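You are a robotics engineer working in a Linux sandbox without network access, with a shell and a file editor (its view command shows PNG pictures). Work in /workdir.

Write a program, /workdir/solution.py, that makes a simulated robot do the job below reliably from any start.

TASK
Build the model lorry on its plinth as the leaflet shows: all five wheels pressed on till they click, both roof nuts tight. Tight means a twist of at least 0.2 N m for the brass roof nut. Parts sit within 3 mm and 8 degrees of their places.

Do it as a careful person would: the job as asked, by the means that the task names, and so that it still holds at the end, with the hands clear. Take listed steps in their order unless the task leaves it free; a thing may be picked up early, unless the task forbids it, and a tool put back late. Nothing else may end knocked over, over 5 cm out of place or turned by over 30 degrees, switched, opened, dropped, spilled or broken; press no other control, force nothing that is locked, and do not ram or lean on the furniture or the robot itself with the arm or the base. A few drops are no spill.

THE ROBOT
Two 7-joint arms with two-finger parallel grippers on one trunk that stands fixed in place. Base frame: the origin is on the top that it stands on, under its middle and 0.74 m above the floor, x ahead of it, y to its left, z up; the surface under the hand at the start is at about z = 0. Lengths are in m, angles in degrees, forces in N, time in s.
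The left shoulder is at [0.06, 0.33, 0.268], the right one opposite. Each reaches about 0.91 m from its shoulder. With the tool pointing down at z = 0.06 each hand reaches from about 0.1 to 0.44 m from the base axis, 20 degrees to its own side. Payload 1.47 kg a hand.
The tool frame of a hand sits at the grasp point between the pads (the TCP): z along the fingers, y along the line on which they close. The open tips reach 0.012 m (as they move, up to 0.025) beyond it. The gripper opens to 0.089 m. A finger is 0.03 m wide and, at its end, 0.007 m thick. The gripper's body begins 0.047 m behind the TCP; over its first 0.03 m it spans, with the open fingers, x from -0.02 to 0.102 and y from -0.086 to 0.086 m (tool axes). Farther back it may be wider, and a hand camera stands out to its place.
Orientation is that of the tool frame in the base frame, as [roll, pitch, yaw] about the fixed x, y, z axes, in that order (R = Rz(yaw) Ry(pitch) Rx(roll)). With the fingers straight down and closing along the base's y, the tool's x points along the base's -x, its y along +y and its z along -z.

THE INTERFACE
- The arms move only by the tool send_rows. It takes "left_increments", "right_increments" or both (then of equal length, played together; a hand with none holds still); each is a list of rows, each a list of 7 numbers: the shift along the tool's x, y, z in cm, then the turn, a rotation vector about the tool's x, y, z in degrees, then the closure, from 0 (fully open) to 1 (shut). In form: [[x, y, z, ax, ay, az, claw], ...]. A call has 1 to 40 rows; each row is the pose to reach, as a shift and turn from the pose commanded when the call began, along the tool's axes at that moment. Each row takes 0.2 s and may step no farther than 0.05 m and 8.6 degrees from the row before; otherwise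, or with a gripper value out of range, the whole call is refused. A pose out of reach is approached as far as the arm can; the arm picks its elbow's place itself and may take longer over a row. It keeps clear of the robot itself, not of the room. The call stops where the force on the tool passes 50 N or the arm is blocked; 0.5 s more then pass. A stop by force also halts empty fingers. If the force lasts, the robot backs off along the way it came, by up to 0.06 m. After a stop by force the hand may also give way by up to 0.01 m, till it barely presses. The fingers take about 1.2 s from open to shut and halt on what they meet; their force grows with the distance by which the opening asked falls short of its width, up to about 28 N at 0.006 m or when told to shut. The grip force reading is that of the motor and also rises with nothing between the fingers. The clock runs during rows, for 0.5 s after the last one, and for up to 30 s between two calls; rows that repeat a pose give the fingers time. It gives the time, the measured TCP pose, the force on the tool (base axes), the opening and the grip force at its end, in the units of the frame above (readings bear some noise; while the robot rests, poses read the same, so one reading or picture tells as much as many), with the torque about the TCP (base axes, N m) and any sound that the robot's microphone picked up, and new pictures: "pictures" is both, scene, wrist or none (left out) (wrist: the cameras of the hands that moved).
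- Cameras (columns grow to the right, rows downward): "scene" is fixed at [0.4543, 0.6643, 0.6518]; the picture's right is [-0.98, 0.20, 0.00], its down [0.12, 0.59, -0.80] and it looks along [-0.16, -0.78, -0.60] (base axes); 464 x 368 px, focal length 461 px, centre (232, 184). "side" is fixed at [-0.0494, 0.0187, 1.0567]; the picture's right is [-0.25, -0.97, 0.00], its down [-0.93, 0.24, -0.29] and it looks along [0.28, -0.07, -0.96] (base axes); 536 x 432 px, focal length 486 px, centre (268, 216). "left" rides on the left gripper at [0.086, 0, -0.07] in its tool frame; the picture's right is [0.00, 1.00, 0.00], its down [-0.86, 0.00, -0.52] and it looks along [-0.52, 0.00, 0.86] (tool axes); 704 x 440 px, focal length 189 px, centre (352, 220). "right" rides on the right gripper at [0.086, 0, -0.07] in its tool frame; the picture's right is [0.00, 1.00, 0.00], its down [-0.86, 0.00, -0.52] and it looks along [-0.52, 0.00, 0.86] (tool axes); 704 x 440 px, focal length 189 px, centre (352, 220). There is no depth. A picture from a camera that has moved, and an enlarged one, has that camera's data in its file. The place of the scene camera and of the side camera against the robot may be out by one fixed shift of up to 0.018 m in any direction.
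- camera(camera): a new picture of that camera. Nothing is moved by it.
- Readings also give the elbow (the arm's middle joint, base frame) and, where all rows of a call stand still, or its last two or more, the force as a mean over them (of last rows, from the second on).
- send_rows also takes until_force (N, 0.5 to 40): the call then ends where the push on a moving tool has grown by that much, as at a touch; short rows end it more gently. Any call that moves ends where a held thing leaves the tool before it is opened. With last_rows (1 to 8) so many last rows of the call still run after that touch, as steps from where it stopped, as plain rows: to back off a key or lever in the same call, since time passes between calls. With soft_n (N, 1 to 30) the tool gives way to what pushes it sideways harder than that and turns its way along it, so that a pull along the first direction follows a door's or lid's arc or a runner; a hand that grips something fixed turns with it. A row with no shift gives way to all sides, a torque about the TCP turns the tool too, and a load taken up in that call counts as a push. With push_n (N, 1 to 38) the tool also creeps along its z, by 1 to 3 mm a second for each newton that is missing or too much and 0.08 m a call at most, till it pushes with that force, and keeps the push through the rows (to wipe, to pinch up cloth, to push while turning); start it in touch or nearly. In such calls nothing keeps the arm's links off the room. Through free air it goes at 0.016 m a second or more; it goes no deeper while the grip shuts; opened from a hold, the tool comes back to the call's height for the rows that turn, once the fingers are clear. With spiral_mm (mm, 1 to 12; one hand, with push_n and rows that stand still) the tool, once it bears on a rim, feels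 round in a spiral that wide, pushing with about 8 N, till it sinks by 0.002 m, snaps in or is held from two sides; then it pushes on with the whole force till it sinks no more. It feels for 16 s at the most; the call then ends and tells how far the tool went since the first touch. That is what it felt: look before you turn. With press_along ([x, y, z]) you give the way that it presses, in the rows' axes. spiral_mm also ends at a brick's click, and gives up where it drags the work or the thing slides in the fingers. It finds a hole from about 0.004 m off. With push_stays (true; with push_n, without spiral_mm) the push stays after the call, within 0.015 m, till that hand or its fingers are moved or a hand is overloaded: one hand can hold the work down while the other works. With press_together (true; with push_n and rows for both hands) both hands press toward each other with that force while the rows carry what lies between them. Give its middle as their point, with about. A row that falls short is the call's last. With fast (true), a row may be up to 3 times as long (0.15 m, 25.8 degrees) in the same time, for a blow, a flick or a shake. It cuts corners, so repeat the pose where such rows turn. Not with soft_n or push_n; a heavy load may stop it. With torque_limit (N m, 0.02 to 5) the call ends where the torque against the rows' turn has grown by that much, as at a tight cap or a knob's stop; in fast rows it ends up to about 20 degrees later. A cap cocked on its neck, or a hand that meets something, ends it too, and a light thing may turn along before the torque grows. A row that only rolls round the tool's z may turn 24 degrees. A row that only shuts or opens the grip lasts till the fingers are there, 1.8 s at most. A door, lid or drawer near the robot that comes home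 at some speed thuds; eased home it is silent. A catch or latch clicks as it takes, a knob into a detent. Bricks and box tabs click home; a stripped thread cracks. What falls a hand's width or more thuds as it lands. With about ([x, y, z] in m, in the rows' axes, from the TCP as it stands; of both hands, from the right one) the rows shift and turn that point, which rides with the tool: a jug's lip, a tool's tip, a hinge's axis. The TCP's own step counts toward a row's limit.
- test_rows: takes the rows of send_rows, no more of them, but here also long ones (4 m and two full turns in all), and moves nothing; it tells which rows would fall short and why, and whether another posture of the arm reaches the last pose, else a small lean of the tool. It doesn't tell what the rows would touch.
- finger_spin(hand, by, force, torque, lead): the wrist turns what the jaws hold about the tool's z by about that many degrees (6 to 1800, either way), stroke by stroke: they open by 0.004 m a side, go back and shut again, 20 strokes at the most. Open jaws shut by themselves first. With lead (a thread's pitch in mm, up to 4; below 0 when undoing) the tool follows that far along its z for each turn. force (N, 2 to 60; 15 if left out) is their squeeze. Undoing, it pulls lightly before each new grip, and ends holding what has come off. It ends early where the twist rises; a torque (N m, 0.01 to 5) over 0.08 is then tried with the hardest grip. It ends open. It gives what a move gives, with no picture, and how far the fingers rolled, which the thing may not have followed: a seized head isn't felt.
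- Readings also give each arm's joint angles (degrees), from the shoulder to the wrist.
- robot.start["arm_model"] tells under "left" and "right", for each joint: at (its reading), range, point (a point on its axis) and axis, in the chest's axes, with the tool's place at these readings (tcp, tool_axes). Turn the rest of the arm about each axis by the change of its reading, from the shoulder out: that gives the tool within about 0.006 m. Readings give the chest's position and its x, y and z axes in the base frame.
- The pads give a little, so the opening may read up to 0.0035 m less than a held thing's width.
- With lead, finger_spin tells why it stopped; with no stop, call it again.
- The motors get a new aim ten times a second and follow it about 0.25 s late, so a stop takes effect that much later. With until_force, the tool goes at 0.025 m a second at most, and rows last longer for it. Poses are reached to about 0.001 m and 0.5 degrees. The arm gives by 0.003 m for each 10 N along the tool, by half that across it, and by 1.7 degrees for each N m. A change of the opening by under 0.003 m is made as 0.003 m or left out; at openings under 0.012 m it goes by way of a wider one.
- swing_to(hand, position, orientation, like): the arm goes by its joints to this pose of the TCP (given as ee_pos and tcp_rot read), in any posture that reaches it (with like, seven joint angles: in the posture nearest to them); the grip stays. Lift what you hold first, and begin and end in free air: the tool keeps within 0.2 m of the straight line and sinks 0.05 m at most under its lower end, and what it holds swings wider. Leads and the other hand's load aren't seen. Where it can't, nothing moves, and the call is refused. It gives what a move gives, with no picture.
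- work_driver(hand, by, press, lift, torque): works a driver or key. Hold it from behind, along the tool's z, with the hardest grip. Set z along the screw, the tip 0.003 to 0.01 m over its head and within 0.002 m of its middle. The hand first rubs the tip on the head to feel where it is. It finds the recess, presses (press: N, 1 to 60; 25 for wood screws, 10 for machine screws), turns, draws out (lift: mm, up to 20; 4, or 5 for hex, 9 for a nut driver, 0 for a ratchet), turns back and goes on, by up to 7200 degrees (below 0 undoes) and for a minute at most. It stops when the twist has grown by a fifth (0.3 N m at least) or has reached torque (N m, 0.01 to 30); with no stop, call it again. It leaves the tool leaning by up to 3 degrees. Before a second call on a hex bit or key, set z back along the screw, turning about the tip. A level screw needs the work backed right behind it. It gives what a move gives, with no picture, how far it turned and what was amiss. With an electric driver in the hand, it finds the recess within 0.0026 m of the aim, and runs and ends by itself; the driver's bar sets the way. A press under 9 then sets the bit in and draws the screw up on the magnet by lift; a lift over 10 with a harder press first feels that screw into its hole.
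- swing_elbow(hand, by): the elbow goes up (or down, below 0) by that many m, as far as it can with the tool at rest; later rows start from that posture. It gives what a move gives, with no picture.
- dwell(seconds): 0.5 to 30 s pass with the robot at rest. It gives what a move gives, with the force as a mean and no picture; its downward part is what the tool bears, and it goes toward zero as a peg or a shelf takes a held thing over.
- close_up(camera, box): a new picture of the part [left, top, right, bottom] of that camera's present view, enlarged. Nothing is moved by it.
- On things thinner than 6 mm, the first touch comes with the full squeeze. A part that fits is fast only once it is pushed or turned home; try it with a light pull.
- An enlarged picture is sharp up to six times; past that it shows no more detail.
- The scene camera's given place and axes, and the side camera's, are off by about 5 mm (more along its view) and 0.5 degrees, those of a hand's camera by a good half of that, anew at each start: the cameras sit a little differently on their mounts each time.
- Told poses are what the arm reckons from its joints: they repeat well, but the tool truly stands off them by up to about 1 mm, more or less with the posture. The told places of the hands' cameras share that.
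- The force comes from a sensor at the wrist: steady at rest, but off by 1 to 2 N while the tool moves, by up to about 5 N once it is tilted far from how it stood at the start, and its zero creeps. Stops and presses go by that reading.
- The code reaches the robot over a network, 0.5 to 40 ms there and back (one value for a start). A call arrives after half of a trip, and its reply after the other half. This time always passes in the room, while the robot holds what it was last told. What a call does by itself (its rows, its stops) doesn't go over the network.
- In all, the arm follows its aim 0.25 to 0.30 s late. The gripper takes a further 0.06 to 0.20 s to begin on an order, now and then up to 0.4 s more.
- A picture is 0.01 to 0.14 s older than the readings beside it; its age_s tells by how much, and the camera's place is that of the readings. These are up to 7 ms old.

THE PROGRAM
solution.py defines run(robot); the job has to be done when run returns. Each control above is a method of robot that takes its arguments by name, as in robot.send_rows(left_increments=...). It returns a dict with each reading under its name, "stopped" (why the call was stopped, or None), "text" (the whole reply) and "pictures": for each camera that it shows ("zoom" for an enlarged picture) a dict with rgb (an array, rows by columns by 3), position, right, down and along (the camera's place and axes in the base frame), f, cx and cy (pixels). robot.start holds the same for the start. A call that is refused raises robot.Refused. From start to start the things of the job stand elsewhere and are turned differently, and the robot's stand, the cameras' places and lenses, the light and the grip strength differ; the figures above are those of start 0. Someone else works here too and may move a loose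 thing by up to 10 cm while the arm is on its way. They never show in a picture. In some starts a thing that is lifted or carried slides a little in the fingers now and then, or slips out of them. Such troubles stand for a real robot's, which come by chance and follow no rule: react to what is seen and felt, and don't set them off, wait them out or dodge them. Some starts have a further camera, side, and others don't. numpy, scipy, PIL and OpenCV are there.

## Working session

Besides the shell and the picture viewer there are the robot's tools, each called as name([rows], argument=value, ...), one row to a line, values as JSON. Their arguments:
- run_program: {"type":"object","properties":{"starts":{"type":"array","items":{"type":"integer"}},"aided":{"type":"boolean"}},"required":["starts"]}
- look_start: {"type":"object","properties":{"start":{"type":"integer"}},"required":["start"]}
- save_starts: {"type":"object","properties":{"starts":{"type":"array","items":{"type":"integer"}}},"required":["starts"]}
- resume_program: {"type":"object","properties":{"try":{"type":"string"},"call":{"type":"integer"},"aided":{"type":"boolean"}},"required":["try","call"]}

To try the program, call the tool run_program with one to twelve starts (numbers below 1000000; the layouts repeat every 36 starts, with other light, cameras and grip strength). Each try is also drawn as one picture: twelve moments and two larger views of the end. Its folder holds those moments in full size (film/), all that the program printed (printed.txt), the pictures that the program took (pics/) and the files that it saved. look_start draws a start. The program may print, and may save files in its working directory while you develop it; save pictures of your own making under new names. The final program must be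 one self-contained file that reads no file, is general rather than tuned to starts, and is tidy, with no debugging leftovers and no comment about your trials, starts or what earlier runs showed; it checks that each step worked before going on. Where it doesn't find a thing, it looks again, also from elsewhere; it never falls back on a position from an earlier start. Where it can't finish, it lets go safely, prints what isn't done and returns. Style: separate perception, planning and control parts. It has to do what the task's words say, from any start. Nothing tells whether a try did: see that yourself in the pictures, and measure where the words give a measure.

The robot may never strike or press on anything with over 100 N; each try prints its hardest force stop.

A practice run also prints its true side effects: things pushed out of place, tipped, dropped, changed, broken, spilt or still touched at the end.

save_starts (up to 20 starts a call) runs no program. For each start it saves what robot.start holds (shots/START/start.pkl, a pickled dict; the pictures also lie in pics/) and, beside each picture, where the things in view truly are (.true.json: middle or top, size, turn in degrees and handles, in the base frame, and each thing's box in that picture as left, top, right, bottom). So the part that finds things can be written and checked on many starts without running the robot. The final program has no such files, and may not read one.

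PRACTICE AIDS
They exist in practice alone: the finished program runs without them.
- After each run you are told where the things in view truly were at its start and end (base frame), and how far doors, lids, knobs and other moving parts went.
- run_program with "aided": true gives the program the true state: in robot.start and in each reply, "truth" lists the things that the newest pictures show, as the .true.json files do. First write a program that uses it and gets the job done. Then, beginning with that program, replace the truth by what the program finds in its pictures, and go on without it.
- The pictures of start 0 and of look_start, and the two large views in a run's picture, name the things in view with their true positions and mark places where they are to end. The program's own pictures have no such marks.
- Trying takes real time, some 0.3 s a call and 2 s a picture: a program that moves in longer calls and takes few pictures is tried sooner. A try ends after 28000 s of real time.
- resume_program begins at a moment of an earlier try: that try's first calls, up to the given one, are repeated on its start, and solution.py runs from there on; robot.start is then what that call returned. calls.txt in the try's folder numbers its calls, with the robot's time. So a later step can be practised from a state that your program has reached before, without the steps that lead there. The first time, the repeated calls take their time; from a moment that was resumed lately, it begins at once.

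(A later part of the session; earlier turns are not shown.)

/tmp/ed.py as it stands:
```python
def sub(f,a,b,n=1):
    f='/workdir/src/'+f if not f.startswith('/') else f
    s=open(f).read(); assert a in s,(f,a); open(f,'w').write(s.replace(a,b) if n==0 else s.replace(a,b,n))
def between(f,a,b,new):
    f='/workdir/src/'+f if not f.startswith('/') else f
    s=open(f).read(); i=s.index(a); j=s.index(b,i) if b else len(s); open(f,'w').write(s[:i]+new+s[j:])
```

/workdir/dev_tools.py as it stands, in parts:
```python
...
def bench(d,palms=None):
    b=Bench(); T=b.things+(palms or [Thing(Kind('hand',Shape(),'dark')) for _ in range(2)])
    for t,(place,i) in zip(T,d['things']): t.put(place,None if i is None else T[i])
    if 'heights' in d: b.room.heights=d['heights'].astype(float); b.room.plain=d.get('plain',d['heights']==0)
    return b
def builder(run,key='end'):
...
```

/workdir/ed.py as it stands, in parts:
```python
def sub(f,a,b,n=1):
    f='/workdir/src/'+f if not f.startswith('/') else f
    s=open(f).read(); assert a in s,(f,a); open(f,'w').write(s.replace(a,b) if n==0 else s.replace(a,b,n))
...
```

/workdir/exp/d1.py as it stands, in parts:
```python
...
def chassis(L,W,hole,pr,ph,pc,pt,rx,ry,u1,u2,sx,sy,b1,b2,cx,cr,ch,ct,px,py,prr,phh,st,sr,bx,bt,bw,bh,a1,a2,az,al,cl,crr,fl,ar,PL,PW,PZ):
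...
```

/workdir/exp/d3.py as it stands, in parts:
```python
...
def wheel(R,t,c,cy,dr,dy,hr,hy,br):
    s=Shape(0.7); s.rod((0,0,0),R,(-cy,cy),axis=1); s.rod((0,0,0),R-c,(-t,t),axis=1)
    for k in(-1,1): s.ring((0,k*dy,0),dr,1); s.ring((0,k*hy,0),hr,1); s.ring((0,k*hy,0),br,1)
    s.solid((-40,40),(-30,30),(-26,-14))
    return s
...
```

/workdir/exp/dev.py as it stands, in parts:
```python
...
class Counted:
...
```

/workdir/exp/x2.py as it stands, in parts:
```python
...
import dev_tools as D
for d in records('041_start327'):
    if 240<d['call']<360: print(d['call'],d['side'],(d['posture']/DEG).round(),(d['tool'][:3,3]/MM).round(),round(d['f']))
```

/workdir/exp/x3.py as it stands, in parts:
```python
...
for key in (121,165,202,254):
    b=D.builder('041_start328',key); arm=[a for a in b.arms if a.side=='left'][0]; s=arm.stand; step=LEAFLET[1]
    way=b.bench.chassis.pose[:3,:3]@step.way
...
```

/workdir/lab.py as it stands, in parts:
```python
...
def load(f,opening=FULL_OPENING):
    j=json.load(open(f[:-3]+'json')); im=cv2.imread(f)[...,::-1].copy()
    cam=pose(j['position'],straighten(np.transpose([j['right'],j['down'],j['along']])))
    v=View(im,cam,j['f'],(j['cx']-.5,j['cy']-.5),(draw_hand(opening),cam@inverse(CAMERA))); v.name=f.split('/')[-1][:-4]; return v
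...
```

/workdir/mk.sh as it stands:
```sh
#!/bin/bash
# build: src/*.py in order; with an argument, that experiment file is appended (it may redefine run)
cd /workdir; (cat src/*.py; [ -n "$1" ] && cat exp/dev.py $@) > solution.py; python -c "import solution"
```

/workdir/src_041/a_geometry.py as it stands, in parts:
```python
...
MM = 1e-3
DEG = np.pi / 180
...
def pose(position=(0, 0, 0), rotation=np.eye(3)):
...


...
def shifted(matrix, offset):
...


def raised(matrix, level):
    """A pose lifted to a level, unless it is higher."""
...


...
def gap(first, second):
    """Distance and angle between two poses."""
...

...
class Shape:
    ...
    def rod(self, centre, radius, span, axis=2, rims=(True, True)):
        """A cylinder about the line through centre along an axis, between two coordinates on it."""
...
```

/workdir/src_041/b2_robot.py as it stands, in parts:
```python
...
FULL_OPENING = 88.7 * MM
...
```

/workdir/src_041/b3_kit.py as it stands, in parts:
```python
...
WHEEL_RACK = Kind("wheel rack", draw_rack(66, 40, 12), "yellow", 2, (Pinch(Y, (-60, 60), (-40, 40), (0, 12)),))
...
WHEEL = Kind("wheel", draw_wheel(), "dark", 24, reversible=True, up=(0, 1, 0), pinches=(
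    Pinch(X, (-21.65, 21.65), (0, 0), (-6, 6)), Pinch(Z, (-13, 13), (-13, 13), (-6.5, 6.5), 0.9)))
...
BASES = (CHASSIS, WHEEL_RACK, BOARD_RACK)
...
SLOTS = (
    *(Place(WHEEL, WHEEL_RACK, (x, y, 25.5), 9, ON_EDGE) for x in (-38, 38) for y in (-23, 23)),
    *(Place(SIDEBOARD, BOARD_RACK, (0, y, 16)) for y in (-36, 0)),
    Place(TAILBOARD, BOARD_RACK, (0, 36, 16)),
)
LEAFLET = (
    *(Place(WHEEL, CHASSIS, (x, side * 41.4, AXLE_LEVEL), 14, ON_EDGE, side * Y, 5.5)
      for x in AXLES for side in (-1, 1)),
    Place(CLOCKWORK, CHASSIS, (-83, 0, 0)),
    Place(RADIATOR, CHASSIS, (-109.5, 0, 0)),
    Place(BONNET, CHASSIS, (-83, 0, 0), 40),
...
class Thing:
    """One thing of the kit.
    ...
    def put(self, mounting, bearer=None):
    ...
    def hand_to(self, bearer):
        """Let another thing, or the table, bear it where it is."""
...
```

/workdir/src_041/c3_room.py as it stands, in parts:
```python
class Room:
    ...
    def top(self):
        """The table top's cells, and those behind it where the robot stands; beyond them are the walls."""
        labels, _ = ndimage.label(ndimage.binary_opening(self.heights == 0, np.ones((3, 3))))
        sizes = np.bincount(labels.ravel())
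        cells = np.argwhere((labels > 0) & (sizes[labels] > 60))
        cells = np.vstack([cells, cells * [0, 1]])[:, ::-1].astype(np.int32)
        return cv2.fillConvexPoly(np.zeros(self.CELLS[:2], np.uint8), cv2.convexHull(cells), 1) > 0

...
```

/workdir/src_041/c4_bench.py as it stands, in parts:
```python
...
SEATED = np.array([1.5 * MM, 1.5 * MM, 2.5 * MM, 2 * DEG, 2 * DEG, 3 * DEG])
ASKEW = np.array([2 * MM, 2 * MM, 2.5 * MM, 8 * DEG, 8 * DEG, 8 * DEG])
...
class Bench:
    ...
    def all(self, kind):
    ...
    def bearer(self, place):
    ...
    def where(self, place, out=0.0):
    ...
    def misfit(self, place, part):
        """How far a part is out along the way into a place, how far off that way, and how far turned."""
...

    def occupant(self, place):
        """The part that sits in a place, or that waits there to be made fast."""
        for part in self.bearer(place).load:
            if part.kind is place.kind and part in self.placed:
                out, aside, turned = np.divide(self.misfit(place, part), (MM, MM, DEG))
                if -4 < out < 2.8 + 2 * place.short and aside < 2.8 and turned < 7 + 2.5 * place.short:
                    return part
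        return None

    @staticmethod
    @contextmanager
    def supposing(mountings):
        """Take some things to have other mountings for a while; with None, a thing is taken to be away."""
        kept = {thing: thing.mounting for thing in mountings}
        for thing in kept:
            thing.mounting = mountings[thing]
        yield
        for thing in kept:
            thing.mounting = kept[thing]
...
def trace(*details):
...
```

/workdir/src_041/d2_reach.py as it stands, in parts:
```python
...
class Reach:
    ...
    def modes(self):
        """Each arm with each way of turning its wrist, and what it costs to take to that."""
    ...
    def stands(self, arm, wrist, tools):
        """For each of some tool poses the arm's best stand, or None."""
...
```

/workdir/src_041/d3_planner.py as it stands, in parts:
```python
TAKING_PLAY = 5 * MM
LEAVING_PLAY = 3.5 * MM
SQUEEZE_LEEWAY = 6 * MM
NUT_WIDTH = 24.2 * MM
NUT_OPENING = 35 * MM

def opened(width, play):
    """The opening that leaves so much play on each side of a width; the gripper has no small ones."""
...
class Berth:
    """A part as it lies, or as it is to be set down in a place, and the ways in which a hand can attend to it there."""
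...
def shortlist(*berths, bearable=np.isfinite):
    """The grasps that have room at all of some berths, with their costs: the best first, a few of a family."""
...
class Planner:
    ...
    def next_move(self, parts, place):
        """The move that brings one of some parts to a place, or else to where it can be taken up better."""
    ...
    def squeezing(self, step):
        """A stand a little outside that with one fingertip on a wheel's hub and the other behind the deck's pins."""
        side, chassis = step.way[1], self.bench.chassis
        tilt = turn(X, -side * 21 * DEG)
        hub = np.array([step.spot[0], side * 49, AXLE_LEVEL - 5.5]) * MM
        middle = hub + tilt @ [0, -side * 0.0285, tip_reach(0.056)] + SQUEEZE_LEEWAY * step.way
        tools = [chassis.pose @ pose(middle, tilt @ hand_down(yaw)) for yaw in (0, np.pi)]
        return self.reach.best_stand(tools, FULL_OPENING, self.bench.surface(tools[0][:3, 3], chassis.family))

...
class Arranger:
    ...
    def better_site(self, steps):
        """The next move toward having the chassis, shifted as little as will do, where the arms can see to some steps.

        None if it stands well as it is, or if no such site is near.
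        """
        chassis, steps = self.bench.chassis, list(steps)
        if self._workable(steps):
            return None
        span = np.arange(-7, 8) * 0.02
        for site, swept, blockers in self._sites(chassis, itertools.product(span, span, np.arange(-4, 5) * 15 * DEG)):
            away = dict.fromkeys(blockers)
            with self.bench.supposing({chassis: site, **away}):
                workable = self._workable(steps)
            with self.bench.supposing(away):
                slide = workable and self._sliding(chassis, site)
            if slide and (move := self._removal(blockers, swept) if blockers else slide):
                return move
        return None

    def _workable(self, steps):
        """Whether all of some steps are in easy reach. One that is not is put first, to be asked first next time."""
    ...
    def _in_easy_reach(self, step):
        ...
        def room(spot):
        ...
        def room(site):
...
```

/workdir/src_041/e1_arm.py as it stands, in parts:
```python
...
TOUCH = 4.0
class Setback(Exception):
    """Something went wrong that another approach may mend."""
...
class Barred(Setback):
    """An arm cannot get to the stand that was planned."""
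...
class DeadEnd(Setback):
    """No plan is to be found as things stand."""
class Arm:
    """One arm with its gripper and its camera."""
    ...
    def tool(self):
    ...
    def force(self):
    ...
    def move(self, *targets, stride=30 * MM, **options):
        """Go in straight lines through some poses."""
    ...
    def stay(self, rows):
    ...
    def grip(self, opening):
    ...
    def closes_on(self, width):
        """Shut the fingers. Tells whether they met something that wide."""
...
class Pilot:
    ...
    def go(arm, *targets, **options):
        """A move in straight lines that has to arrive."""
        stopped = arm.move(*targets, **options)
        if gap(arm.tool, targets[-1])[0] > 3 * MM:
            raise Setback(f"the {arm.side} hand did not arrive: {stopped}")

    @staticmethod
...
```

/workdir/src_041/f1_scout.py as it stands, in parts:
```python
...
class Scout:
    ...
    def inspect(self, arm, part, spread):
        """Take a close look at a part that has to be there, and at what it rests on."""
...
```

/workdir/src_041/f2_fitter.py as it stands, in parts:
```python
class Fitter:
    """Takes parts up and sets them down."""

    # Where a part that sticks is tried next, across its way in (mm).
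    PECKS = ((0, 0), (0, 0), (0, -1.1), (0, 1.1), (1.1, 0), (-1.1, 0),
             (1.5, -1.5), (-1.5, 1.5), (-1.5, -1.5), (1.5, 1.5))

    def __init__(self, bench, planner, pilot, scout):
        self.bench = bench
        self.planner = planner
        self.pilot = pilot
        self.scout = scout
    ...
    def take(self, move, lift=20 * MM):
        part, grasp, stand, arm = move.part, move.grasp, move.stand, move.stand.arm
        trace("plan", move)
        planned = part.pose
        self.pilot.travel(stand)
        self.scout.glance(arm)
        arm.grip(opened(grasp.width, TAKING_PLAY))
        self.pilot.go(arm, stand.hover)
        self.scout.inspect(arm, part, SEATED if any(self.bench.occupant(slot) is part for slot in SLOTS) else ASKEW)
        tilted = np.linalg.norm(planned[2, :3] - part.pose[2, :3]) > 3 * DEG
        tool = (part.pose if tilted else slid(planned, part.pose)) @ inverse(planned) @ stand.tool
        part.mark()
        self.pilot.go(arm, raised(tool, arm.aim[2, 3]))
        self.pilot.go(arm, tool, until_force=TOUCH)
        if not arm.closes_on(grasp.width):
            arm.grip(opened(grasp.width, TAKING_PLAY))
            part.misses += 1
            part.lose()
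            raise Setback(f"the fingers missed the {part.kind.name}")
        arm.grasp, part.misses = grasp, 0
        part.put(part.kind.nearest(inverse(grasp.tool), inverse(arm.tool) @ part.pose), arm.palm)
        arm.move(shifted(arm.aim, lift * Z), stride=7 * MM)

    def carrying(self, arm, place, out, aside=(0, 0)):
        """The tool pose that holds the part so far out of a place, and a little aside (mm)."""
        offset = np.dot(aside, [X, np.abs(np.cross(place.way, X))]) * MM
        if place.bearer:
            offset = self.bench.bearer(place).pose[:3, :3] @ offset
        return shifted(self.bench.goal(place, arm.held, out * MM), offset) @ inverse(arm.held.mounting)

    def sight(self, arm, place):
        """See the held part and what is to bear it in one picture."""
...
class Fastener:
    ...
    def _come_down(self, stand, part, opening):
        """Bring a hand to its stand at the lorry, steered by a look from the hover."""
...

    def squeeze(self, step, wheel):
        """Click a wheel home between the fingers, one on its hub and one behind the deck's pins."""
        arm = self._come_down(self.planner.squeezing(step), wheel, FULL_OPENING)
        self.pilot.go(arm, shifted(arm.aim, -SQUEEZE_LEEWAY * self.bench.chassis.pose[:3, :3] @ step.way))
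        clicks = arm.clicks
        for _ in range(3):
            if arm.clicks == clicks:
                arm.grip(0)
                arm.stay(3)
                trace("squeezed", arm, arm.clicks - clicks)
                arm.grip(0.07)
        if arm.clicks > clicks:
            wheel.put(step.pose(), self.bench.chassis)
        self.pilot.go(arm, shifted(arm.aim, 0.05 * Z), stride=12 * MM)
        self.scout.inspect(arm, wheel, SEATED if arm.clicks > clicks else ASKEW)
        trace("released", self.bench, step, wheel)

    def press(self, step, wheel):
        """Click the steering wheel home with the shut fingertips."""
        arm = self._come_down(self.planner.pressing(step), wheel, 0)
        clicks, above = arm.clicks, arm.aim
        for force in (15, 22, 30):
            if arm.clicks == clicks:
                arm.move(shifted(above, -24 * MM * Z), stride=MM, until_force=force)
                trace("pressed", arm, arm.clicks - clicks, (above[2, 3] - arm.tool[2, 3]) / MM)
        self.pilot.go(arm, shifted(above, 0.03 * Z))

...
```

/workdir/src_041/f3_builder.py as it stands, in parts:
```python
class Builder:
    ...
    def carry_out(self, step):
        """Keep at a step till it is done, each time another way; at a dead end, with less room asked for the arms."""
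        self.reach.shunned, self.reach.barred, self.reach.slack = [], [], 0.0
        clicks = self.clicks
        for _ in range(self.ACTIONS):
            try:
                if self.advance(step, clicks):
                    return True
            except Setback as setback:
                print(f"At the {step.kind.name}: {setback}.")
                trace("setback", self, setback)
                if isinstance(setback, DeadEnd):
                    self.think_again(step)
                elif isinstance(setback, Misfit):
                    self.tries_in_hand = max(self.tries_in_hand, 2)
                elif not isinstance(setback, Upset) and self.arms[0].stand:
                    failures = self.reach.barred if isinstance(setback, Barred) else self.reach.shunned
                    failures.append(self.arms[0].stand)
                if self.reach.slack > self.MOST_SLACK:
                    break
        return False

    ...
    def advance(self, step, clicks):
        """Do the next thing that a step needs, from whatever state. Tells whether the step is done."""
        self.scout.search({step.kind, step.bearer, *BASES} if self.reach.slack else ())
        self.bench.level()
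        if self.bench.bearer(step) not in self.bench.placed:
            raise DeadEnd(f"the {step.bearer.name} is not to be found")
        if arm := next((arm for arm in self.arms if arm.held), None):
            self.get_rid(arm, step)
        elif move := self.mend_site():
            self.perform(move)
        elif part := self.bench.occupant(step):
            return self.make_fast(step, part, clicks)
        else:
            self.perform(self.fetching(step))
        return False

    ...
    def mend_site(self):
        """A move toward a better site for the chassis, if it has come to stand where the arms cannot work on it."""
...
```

```bash
cd /workdir; cat > /tmp/e1.py <<'E'
import sys; sys.path.insert(0,'/workdir')
from ed import *
between('c4_bench.py','    def occupant(self, place):','    @staticmethod\n    @contextmanager','''    def fills(self, place, part):
        """Whether a part sits in a place, or waits there to be made fast: then it may hang askew on its rod."""
        out, aside, turned = np.divide(self.misfit(place, part), (MM, MM, DEG))
        return (part.kind is place.kind and -4 - place.short < out < 2.8 + 2 * place.short
                and aside < 2.8 + 0.8 * place.short and turned < 7 + 2.5 * place.short)

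    def occupant(self, place):
        return next((part for part in self.bearer(place).load if part in self.placed and self.fills(place, part)), None)

    def claim(self, step):
        """Take a part that was found by itself to be on the lorry, if it hangs on a step's axle, column or stud."""
        for part in self.standing:
            if step.short and self.fills(step, part):
                part.hand_to(self.chassis)

    def hook(self, part):
        """Take a part that will not come off the lorry to hang on the axle, column or stud that it is next to."""
        for step in LEAFLET:
            if step.short and step.kind is part.kind and gap(self.where(step), part.pose)[0] < 0.025:
                part.put(step.pose(step.short * MM), self.chassis)

''')
sub('f3_builder.py','''            raise DeadEnd(f"the {step.bearer.name} is not to be found")
''','''            raise DeadEnd(f"the {step.bearer.name} is not to be found")
        self.bench.claim(step)
''')
sub('f3_builder.py','''                elif not isinstance(setback, Upset) and self.arms[0].stand:
                    failures = self.reach.barred if isinstance(setback, Barred) else self.reach.shunned
                    failures.append(self.arms[0].stand)
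''','''                elif isinstance(setback, Barred) and self.arms[0].stand:
                    self.reach.barred.append(self.arms[0].stand)
                    self.site = None
                elif not isinstance(setback, Upset) and self.arms[0].stand:
                    self.reach.shunned.append(self.arms[0].stand)
''')
sub('e1_arm.py','''        """A move in straight lines that has to arrive."""
        stopped = arm.move(*targets, **options)
        if gap(arm.tool, targets[-1])[0] > 3 * MM:
            raise Setback(f"the {arm.side} hand did not arrive: {stopped}")
''','''        """A move in straight lines that has to arrive. Anything but a light touch that stops it bars that way."""
        stopped = arm.move(*targets, **options)
        if gap(arm.tool, targets[-1])[0] > 3 * MM:
            if "as was asked" in str(stopped):
                raise Setback(f"the {arm.side} hand touched something on its way")
            raise Barred(f"the {arm.side} hand did not arrive")
''')
sub('c3_room.py','''ndimage.binary_opening(self.heights == 0, np.ones((3, 3)))''','''ndimage.binary_opening(self.heights == 0, np.ones((9, 3)))''')
sub('f2_fitter.py','''    # Where a part that sticks''','''    # A pull (N) that is more than any part weighs, and less than it takes to tip the lorry.
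    CAUGHT = 2.4

    # Where a part that sticks''')
sub('f2_fitter.py','''        self.pilot.go(arm, raised(tool, arm.aim[2, 3]))
        self.pilot.go(arm, tool, until_force=TOUCH)
        if not arm.closes_on(grasp.width):''','''        self.pilot.go(arm, raised(tool, arm.aim[2, 3]))
        unloaded = arm.force[2]
        self.pilot.go(arm, tool, until_force=TOUCH)
        if not arm.closes_on(grasp.width):''')
sub('f2_fitter.py','''        arm.move(shifted(arm.aim, lift * Z), stride=7 * MM)

''','''        arm.move(shifted(arm.aim, lift * Z), stride=7 * MM)
        trace("weight", part.kind.name, round(unloaded - arm.force[2], 1))
        if part.kind not in BASES and unloaded - arm.force[2] > self.CAUGHT:
            arm.move(tool, stride=3 * MM)
            part.put(*part.haunts[0])
            arm.grip(opened(grasp.width, TAKING_PLAY))
            self.bench.hook(part)
            raise Setback(f"the {part.kind.name} is caught on something")

''')
between('f2_fitter.py','    def squeeze(self, step, wheel):','    def press(self, step, wheel):','''    def squeeze(self, step, wheel):
        """Click a wheel home between the fingers, one on its hub and one behind the deck's pins.

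        A wheel that is cocked on its axle does not click till its hub is drawn up a little.
        """
        arm = self._come_down(self.planner.squeezing(step), wheel, FULL_OPENING)
        middle = shifted(arm.aim, -SQUEEZE_LEEWAY * self.bench.chassis.pose[:3, :3] @ step.way)
        clicks = arm.clicks
        for rise in (0, 1.5 * MM, -MM):
            self.pilot.go(arm, shifted(middle, rise * Z))
            arm.grip(0)
            arm.stay(3)
            trace("squeezed", arm, arm.clicks - clicks)
            if arm.clicks == clicks:
                arm.move(shifted(arm.aim, 2 * MM * Z))
                trace("squeezed", arm, arm.clicks - clicks)
            out = 0 if arm.clicks > clicks else max(arm.opening - SQUEEZED_WIDTH, MM)
            arm.grip(0.07)
            if arm.clicks > clicks:
                break
        wheel.put(step.pose(out), self.bench.chassis)
        self.pilot.go(arm, shifted(arm.aim, 0.05 * Z), stride=12 * MM)
        self.scout.inspect(arm, wheel, ASKEW if out else SEATED)
        trace("released", self.bench, step, wheel)

''')
sub('d3_planner.py','SQUEEZE_LEEWAY = 6 * MM\n','SQUEEZE_LEEWAY = 6 * MM\nSQUEEZED_WIDTH = 54.5 * MM\n')
E
cat ed.py; python /tmp/e1.py; git diff --stat 2>/dev/null; diff -r src src_041 | head -150; grep -h "did not arrive: stop" runs/041_start325/log.txt | cut -c1-260 | head -2
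```

```text
def sub(f,a,b,n=1):
    f='/workdir/src/'+f if not f.startswith('/') else f
    s=open(f).read(); assert a in s,(f,a); open(f,'w').write(s.replace(a,b) if n==0 else s.replace(a,b,n))
def between(f,a,b,new):
    f='/workdir/src/'+f if not f.startswith('/') else f
    s=open(f).read(); i=s.index(a); j=s.index(b,i) if b else len(s); open(f,'w').write(s[:i]+new+s[j:])
diff -r src/c3_room.py src_041/c3_room.py
46c46
<         labels, _ = ndimage.label(ndimage.binary_opening(self.heights == 0, np.ones((9, 3))))
---
>         labels, _ = ndimage.label(ndimage.binary_opening(self.heights == 0, np.ones((3, 3))))
diff -r src/c4_bench.py src_041/c4_bench.py
62,67d61
<     def fills(self, place, part):
<         """Whether a part sits in a place, or waits there to be made fast: then it may hang askew on its rod."""
<         out, aside, turned = np.divide(self.misfit(place, part), (MM, MM, DEG))
<         return (part.kind is place.kind and -4 - place.short < out < 2.8 + 2 * place.short
<                 and aside < 2.8 + 0.8 * place.short and turned < 7 + 2.5 * place.short)
< 
69,81c63,69
<         return next((part for part in self.bearer(place).load if part in self.placed and self.fills(place, part)), None)
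< 
<     def claim(self, step):
<         """Take a part that was found by itself to be on the lorry, if it hangs on a step's axle, column or stud."""
<         for part in self.standing:
<             if step.short and self.fills(step, part):
<                 part.hand_to(self.chassis)
< 
<     def hook(self, part):
<         """Take a part that will not come off the lorry to hang on the axle, column or stud that it is next to."""
<         for step in LEAFLET:
<             if step.short and step.kind is part.kind and gap(self.where(step), part.pose)[0] < 0.025:
<                 part.put(step.pose(step.short * MM), self.chassis)
---
>         """The part that sits in a place, or that waits there to be made fast."""
>         for part in self.bearer(place).load:
>             if part.kind is place.kind and part in self.placed:
>                 out, aside, turned = np.divide(self.misfit(place, part), (MM, MM, DEG))
>                 if -4 < out < 2.8 + 2 * place.short and aside < 2.8 and turned < 7 + 2.5 * place.short:
>                     return part
>         return None
diff -r src/d3_planner.py src_041/d3_planner.py
6d5
< SQUEEZED_WIDTH = 54.5 * MM
diff -r src/e1_arm.py src_041/e1_arm.py
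173c173
<         """A move in straight lines that has to arrive. Anything but a light touch that stops it bars that way."""
---
>         """A move in straight lines that has to arrive."""
176,178c176
<             if "as was asked" in str(stopped):
<                 raise Setback(f"the {arm.side} hand touched something on its way")
<             raise Barred(f"the {arm.side} hand did not arrive")
---
>             raise Setback(f"the {arm.side} hand did not arrive: {stopped}")
diff -r src/f2_fitter.py src_041/f2_fitter.py
6,8d5
<     # A pull (N) that is more than any part weighs, and less than it takes to tip the lorry.
<     CAUGHT = 2.4
< 
42d38
<         unloaded = arm.force[2]
52,58d47
<         trace("weight", part.kind.name, round(unloaded - arm.force[2], 1))
<         if part.kind not in BASES and unloaded - arm.force[2] > self.CAUGHT:
<             arm.move(tool, stride=3 * MM)
<             part.put(*part.haunts[0])
<             arm.grip(opened(grasp.width, TAKING_PLAY))
<             self.bench.hook(part)
<             raise Setback(f"the {part.kind.name} is caught on something")
230,233c219
<         """Click a wheel home between the fingers, one on its hub and one behind the deck's pins.
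< 
<         A wheel that is cocked on its axle does not click till its hub is drawn up a little.
<         """
---
>         """Click a wheel home between the fingers, one on its hub and one behind the deck's pins."""
235c221
<         middle = shifted(arm.aim, -SQUEEZE_LEEWAY * self.bench.chassis.pose[:3, :3] @ step.way)
---
>         self.pilot.go(arm, shifted(arm.aim, -SQUEEZE_LEEWAY * self.bench.chassis.pose[:3, :3] @ step.way))
237,241c223
<         for rise in (0, 1.5 * MM, -MM):
<             self.pilot.go(arm, shifted(middle, rise * Z))
<             arm.grip(0)
<             arm.stay(3)
<             trace("squeezed", arm, arm.clicks - clicks)
---
>         for _ in range(3):
243c225,226
<                 arm.move(shifted(arm.aim, 2 * MM * Z))
---
>                 arm.grip(0)
>                 arm.stay(3)
245,249c228,230
<             out = 0 if arm.clicks > clicks else max(arm.opening - SQUEEZED_WIDTH, MM)
<             arm.grip(0.07)
<             if arm.clicks > clicks:
<                 break
<         wheel.put(step.pose(out), self.bench.chassis)
---
>                 arm.grip(0.07)
>         if arm.clicks > clicks:
>             wheel.put(step.pose(), self.bench.chassis)
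251c232
<         self.scout.inspect(arm, wheel, ASKEW if out else SEATED)
---
>         self.scout.inspect(arm, wheel, SEATED if arm.clicks > clicks else ASKEW)
diff -r src/f3_builder.py src_041/f3_builder.py
56,58d55
<                 elif isinstance(setback, Barred) and self.arms[0].stand:
<                     self.reach.barred.append(self.arms[0].stand)
<                     self.site = None
60c57,58
<                     self.reach.shunned.append(self.arms[0].stand)
---
>                     failures = self.reach.barred if isinstance(setback, Barred) else self.reach.shunned
>                     failures.append(self.arms[0].stand)
80d77
<         self.bench.claim(step)
818 SETBACK the right hand did not arrive: stopped in row 2 (right hand): the force on the tool changed by as much as was asked; the commanded pose now lies on the row's line, as far along as the tool got
828 SETBACK the left hand did not arrive: stopped in row 2 (left hand): the force on the tool changed by as much as was asked; the commanded pose now lies on the row's line, as far along as the tool got
```

```bash
cd /workdir; cat > /tmp/e2.py <<'E'
import sys; sys.path.insert(0,'/workdir')
from ed import *
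sub('d3_planner.py','''        None if it stands well as it is, or if no such site is near.
        """
        chassis, steps = self.bench.chassis, list(steps)
        if self._workable(steps):
            return None
''','''        None if it stands well as it is, if no such site is near, or if its load leaves the fingers no room.
        """
        chassis, steps = self.bench.chassis, list(steps)
        if self._workable(steps) or chassis.load and not any(shortlist(Berth(self.reach, chassis))):
            return None
''')
E
python /tmp/e2.py
cat > exp/x4.py <<'E'
def run(robot):
    first = pickle.load(open('/workdir/runs/041_start332/first.pkl', 'rb'))
    arm = Arm(Counted(robot, first), 'right'); arm.reading = robot.start; arm.aim = arm.tool
    def tell(t): print(t, arm.clicks, round(arm.opening / MM, 1), arm.force, (arm.tool[:3, 3] / MM).round(1))
    tell('start'); middle = arm.aim
    for rise in (0, 1.5, -1):
        arm.move(shifted(middle, rise * MM * Z))
        arm.grip(0); arm.stay(3); tell('shut')
        if not arm.clicks:
            arm.move(shifted(arm.aim, 2 * MM * Z)); tell('up')
        arm.grip(0.07)
        if arm.clicks: break
E
./mk.sh exp/x4.py
```

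```text
(no output)
```

resume_program(try="041_start332", call=224)

```text
start 332: the program ran to its end; ended at 298 s after 14 calls; force stops 0; side effects: none; picture: runs/042_start332/film.png
truly, at the start (base frame, m): lorry chassis middle [0.31, 0.0, 0.067], turned -90.0 degrees; small clockwork unit middle [0.141, 0.064, 0.019], turned 1.0 degrees; teal bonnet middle [0.391, 0.315, 0.016], turned -13.0 degrees; brass radiator middle [0.133, 0.199, 0.021], turned 154.0 degrees; red cab seat middle [0.204, 0.127, 0.02], turned -116.0 degrees; cream cab roof middle [0.189, -0.14, 0.005], turned -94.0 degrees; wooden load bed middle [0.433, -0.282, 0.025], turned -26.0 degrees; teal sideboard middle [0.172, -0.248, 0.024], turned -102.0 degrees; teal sideboard middle [0.207, -0.256, 0.024], turned -102.0 degrees; cream tailboard middle [0.242, -0.263, 0.024], turned -102.0 degrees; lorry wheel middle [0.22, 0.311, 0.026], turned -67.0 degrees; lorry wheel middle [0.25, 0.241, 0.026], turned -67.0 degrees; lorry wheel middle [0.262, 0.329, 0.026], turned -67.0 degrees; lorry wheel middle [0.292, 0.259, 0.026], turned -67.0 degrees; steering wheel middle [0.174, -0.053, 0.005], turned -1.0 degrees; brass roof nut middle [0.439, -0.192, 0.007], turned -96.0 degrees
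truly, at the end (base frame, m): lorry chassis middle [0.307, -0.001, 0.067], turned -91.0 degrees; small clockwork unit middle [0.141, 0.064, 0.019], turned 1.0 degrees; teal bonnet middle [0.391, 0.315, 0.016], turned -13.0 degrees; brass radiator middle [0.133, 0.199, 0.021], turned 154.0 degrees; red cab seat middle [0.204, 0.127, 0.02], turned -116.0 degrees; cream cab roof middle [0.189, -0.14, 0.005], turned -94.0 degrees; wooden load bed middle [0.433, -0.282, 0.025], turned -26.0 degrees; teal sideboard middle [0.172, -0.248, 0.024], turned -102.0 degrees; teal sideboard middle [0.207, -0.256, 0.024], turned -102.0 degrees; cream tailboard middle [0.242, -0.263, 0.024], turned -102.0 degrees; lorry wheel middle [0.347, -0.072, 0.045], turned -91.0 degrees; lorry wheel middle [0.35, 0.081, 0.045], turned -91.0 degrees; lorry wheel middle [0.264, -0.07, 0.045], turned -91.0 degrees; lorry wheel middle [0.268, 0.083, 0.045], turned 89.0 degrees; steering wheel middle [0.174, -0.053, 0.005], turned -1.0 degrees; brass roof nut middle [0.439, -0.192, 0.007], turned -96.0 degrees
start 0 88.7 [ 0.3  0.7 -0.7] [335.9 -71.3  70.4]
shut 0 54.4 [-2.  -0.3  5.6] [335.2 -71.5  72.1]
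up 0 54.4 [-0.4  1.   0.3] [335.2 -71.5  72.2]
shut 0 54.4 [-1.5 -0.1  3.5] [335.5 -71.8  72.6]
up 0 54.4 [ 0.3  1.4 -3. ] [335.5 -71.8  72.6]
shut 1 54.4 [-3.1  0.4  3.4] [334.8 -71.6  70. ]
```

```bash
cd /workdir; cat > exp/x4.py <<'E'
def run(robot):
    first = pickle.load(open('/workdir/runs/041_start332/first.pkl', 'rb'))
    arm = Arm(Counted(robot, first), 'right'); arm.reading = robot.start; arm.aim = arm.tool
    def tell(t): print(t, arm.clicks, round(arm.opening / MM, 1), arm.force, (arm.tool[:3, 3] / MM).round(1))
    tell('start'); middle = arm.aim
    for rise in (-3.5, -2.5, -1.5):
        arm.move(shifted(middle, rise * MM * Z)); tell('at %s' % rise)
        arm.grip(0); arm.stay(3); tell('shut')
        arm.grip(0.07)
        if arm.clicks: break
E
./mk.sh exp/x4.py
```

```text
(no output)
```

resume_program(try="041_start332", call=224)

```text
start 332: the program ran to its end; ended at 290 s after 4 calls; force stops 0; side effects: none; picture: runs/043_start332/film.png
truly, at the start (base frame, m): lorry chassis middle [0.31, 0.0, 0.067], turned -90.0 degrees; small clockwork unit middle [0.141, 0.064, 0.019], turned 1.0 degrees; teal bonnet middle [0.391, 0.315, 0.016], turned -13.0 degrees; brass radiator middle [0.133, 0.199, 0.021], turned 154.0 degrees; red cab seat middle [0.204, 0.127, 0.02], turned -116.0 degrees; cream cab roof middle [0.189, -0.14, 0.005], turned -94.0 degrees; wooden load bed middle [0.433, -0.282, 0.025], turned -26.0 degrees; teal sideboard middle [0.172, -0.248, 0.024], turned -102.0 degrees; teal sideboard middle [0.207, -0.256, 0.024], turned -102.0 degrees; cream tailboard middle [0.242, -0.263, 0.024], turned -102.0 degrees; lorry wheel middle [0.22, 0.311, 0.026], turned -67.0 degrees; lorry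 wheel middle [0.25, 0.241, 0.026], turned -67.0 degrees; lorry wheel middle [0.262, 0.329, 0.026], turned -67.0 degrees; lorry wheel middle [0.292, 0.259, 0.026], turned -67.0 degrees; steering wheel middle [0.174, -0.053, 0.005], turned -1.0 degrees; brass roof nut middle [0.439, -0.192, 0.007], turned -96.0 degrees
truly, at the end (base frame, m): lorry chassis middle [0.307, -0.001, 0.067], turned -91.0 degrees; small clockwork unit middle [0.141, 0.064, 0.019], turned 1.0 degrees; teal bonnet middle [0.391, 0.315, 0.016], turned -13.0 degrees; brass radiator middle [0.133, 0.199, 0.021], turned 154.0 degrees; red cab seat middle [0.204, 0.127, 0.02], turned -116.0 degrees; cream cab roof middle [0.189, -0.14, 0.005], turned -94.0 degrees; wooden load bed middle [0.433, -0.282, 0.025], turned -26.0 degrees; teal sideboard middle [0.172, -0.248, 0.024], turned -102.0 degrees; teal sideboard middle [0.207, -0.256, 0.024], turned -102.0 degrees; cream tailboard middle [0.242, -0.263, 0.024], turned -102.0 degrees; lorry wheel middle [0.347, -0.072, 0.045], turned -91.0 degrees; lorry wheel middle [0.351, 0.081, 0.045], turned -91.0 degrees; lorry wheel middle [0.264, -0.07, 0.045], turned -91.0 degrees; lorry wheel middle [0.268, 0.083, 0.045], turned 89.0 degrees; steering wheel middle [0.174, -0.053, 0.005], turned -1.0 degrees; brass roof nut middle [0.439, -0.192, 0.007], turned -96.0 degrees
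start 0 88.7 [ 0.3  0.7 -0.7] [335.9 -71.3  70.4]
at -3.5 0 88.7 [ 0.3  0.8 -0.4] [335.2 -71.9  66.6]
shut 1 54.7 [-3.2 -0.7  5.7] [334.5 -71.5  68.9]
```

```bash
cd /workdir; cat > /tmp/e3.py <<'E'
import sys; sys.path.insert(0,'/workdir')
from ed import *
between('f2_fitter.py','    def squeeze(self, step, wheel):','    def press(self, step, wheel):','''    def squeeze(self, step, wheel):
        """Click a wheel home between the fingers, one on its hub and one behind the deck's pins.

        A fingertip that is a little too high stops on the end of the axle, so other heights are tried as well.
        """
        arm = self._come_down(self.planner.squeezing(step), wheel, FULL_OPENING)
        middle = shifted(arm.aim, -SQUEEZE_LEEWAY * self.bench.chassis.pose[:3, :3] @ step.way)
        clicks = arm.clicks
        for rise in (0, -1.7 * MM, 1.5 * MM):
            self.pilot.go(arm, shifted(middle, rise * Z))
            arm.grip(0)
            arm.stay(3)
            trace("squeezed", arm, arm.clicks - clicks)
            out = 0 if arm.clicks > clicks else max(arm.opening - SQUEEZED_WIDTH, MM)
            arm.grip(0.07)
            if arm.clicks > clicks:
                break
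        wheel.put(step.pose(out), self.bench.chassis)
        self.pilot.go(arm, shifted(arm.aim, 0.05 * Z), stride=12 * MM)
        self.scout.inspect(arm, wheel, ASKEW if out else SEATED)
        trace("released", self.bench, step, wheel)

''')
sub('d3_planner.py','AXLE_LEVEL - 5.5]','AXLE_LEVEL - 7]')
E
python /tmp/e3.py
export OMP_NUM_THREADS=1; ./mk.sh exp/j0.py; cat > exp/x5.py <<'E'
from lab import *
import dev_tools as D
b=D.builder('041_start328',129); arm=[a for a in b.arms if a.side=='left'][0]
b.reach.barred=[arm.stand]
w=arm.held; w.put(SLOTS[0].pose(),b.bench.all(WHEEL_RACK)[0]); b.site=None
t=time.time(); m=b.mend_site(); print(m and (m.part.kind.name,m.place.spot,(m.part.middle/MM).round()),time.time()-t)
b=D.builder('041_start327','end'); print('room for fingers at the end',any(shortlist(Berth(b.reach,b.bench.chassis))))
b=D.builder('041_start325',140); step=LEAFLET[2]; w=[x for x in b.bench.all(WHEEL) if x.bearer.kind is WHEEL_RACK][0]
w.put(shifted(b.bench.where(step,8*MM),-5*MM*Z)); print(b.bench.occupant(step)); b.bench.claim(step); print(b.bench.occupant(step) is w)
w.put(shifted(b.bench.where(step,8*MM),-12*MM*Z)); b.bench.claim(step); print(b.bench.occupant(step)); b.bench.hook(w); print(b.bench.occupant(step) is w)
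E
timeout 500 python -m exp.x5
```

```text
None 15.124267578125
room for fingers at the end True
None
True
None
True
```

```bash
cd /workdir; export OMP_NUM_THREADS=1; cat > exp/x5.py <<'E'
from lab import *
import dev_tools as D
b=D.builder('041_start328',129); arm=[a for a in b.arms if a.side=='left'][0]
b.reach.barred=[arm.stand]
w=arm.held; w.put(SLOTS[0].pose(),b.bench.all(WHEEL_RACK)[0]); b.site=None
A=b.arranger; print([A._in_easy_reach(s) for s in b.remaining])
step=LEAFLET[1]; berth=Berth(b.reach,Thing(WHEEL),step); ranked=list(itertools.islice(shortlist(berth),6)); print([round(c,2) for c,g in ranked])
for _,a,wr in b.reach.modes():
    print(a.side,wr,[(round(s.cost,2),(s.above/DEG).round()) for s in berth.stands(a,wr,[g for c,g in ranked]).values()])
m=b.planner.next_move([p for p in b.bench.all(WHEEL) if p not in b.fitted.values()],step); print(m.cost,m.place.bearer.name,m.stand.arm.side)
E
timeout 500 python -m exp.x5
```

```text
[True, True, True, True, True, True, True, True, True, True, True, True, True, True, True]
[np.float64(0.35), np.float64(0.4), np.float64(0.4), np.float64(0.51), np.float64(0.67), np.float64(0.68)]
left 0 [(np.float64(1.31), array([-66.,  -8.,   0., 129.,   0.,  59., 102.])), (np.float64(1.64), array([ -84.,    8.,    0.,  112.,   17.,   64., -104.])), (np.float64(1.32), array([-66.,  -8.,   0., 129.,   0.,  59., 102.])), (np.float64(1.29), array([ -84.,   -2.,    0.,  128.,   24.,   44., -113.]))]
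right 0 []
left 1 [(np.float64(1.23), array([  89.,  -40., -154.,   66.,  163.,  -77.,  -78.])), (np.float64(1.22), array([  89.,  -40., -154.,   66.,  163.,  -77.,  -78.]))]
left -1 []
right 1 [(np.float64(1.02), array([106., -28., -34., 142., 163., -63.,  72.])), (np.float64(1.26), array([  81.,  -30.,   -0.,  148.,  163.,  -57., -103.])), (np.float64(1.02), array([106., -28., -34., 142., 163., -63.,  72.])), (np.float64(0.92), array([  68.,  -15.,   15.,  141.,  163.,  -64., -102.]))]
right -1 [(np.float64(1.0), array([  10.,  -28.,   34.,  142., -163.,  -63.,   21.])), (np.float64(1.28), array([  17.,  -43.,   34.,  148., -163.,  -57., -154.])), (np.float64(1.0), array([  10.,  -28.,   34.,  142., -163.,  -63.,   21.])), (np.float64(0.93), array([  -2.,  -44.,   57.,  141., -163.,  -64., -154.]))]
1.571069461786208 chassis left
```

```bash
cd /workdir; python final.py /tmp/final_check.py; ./mk.sh exp/j0.py; cp -r src src_044
```

```text
3176 lines; 0 over 120; 0 over 125; longest 120
```

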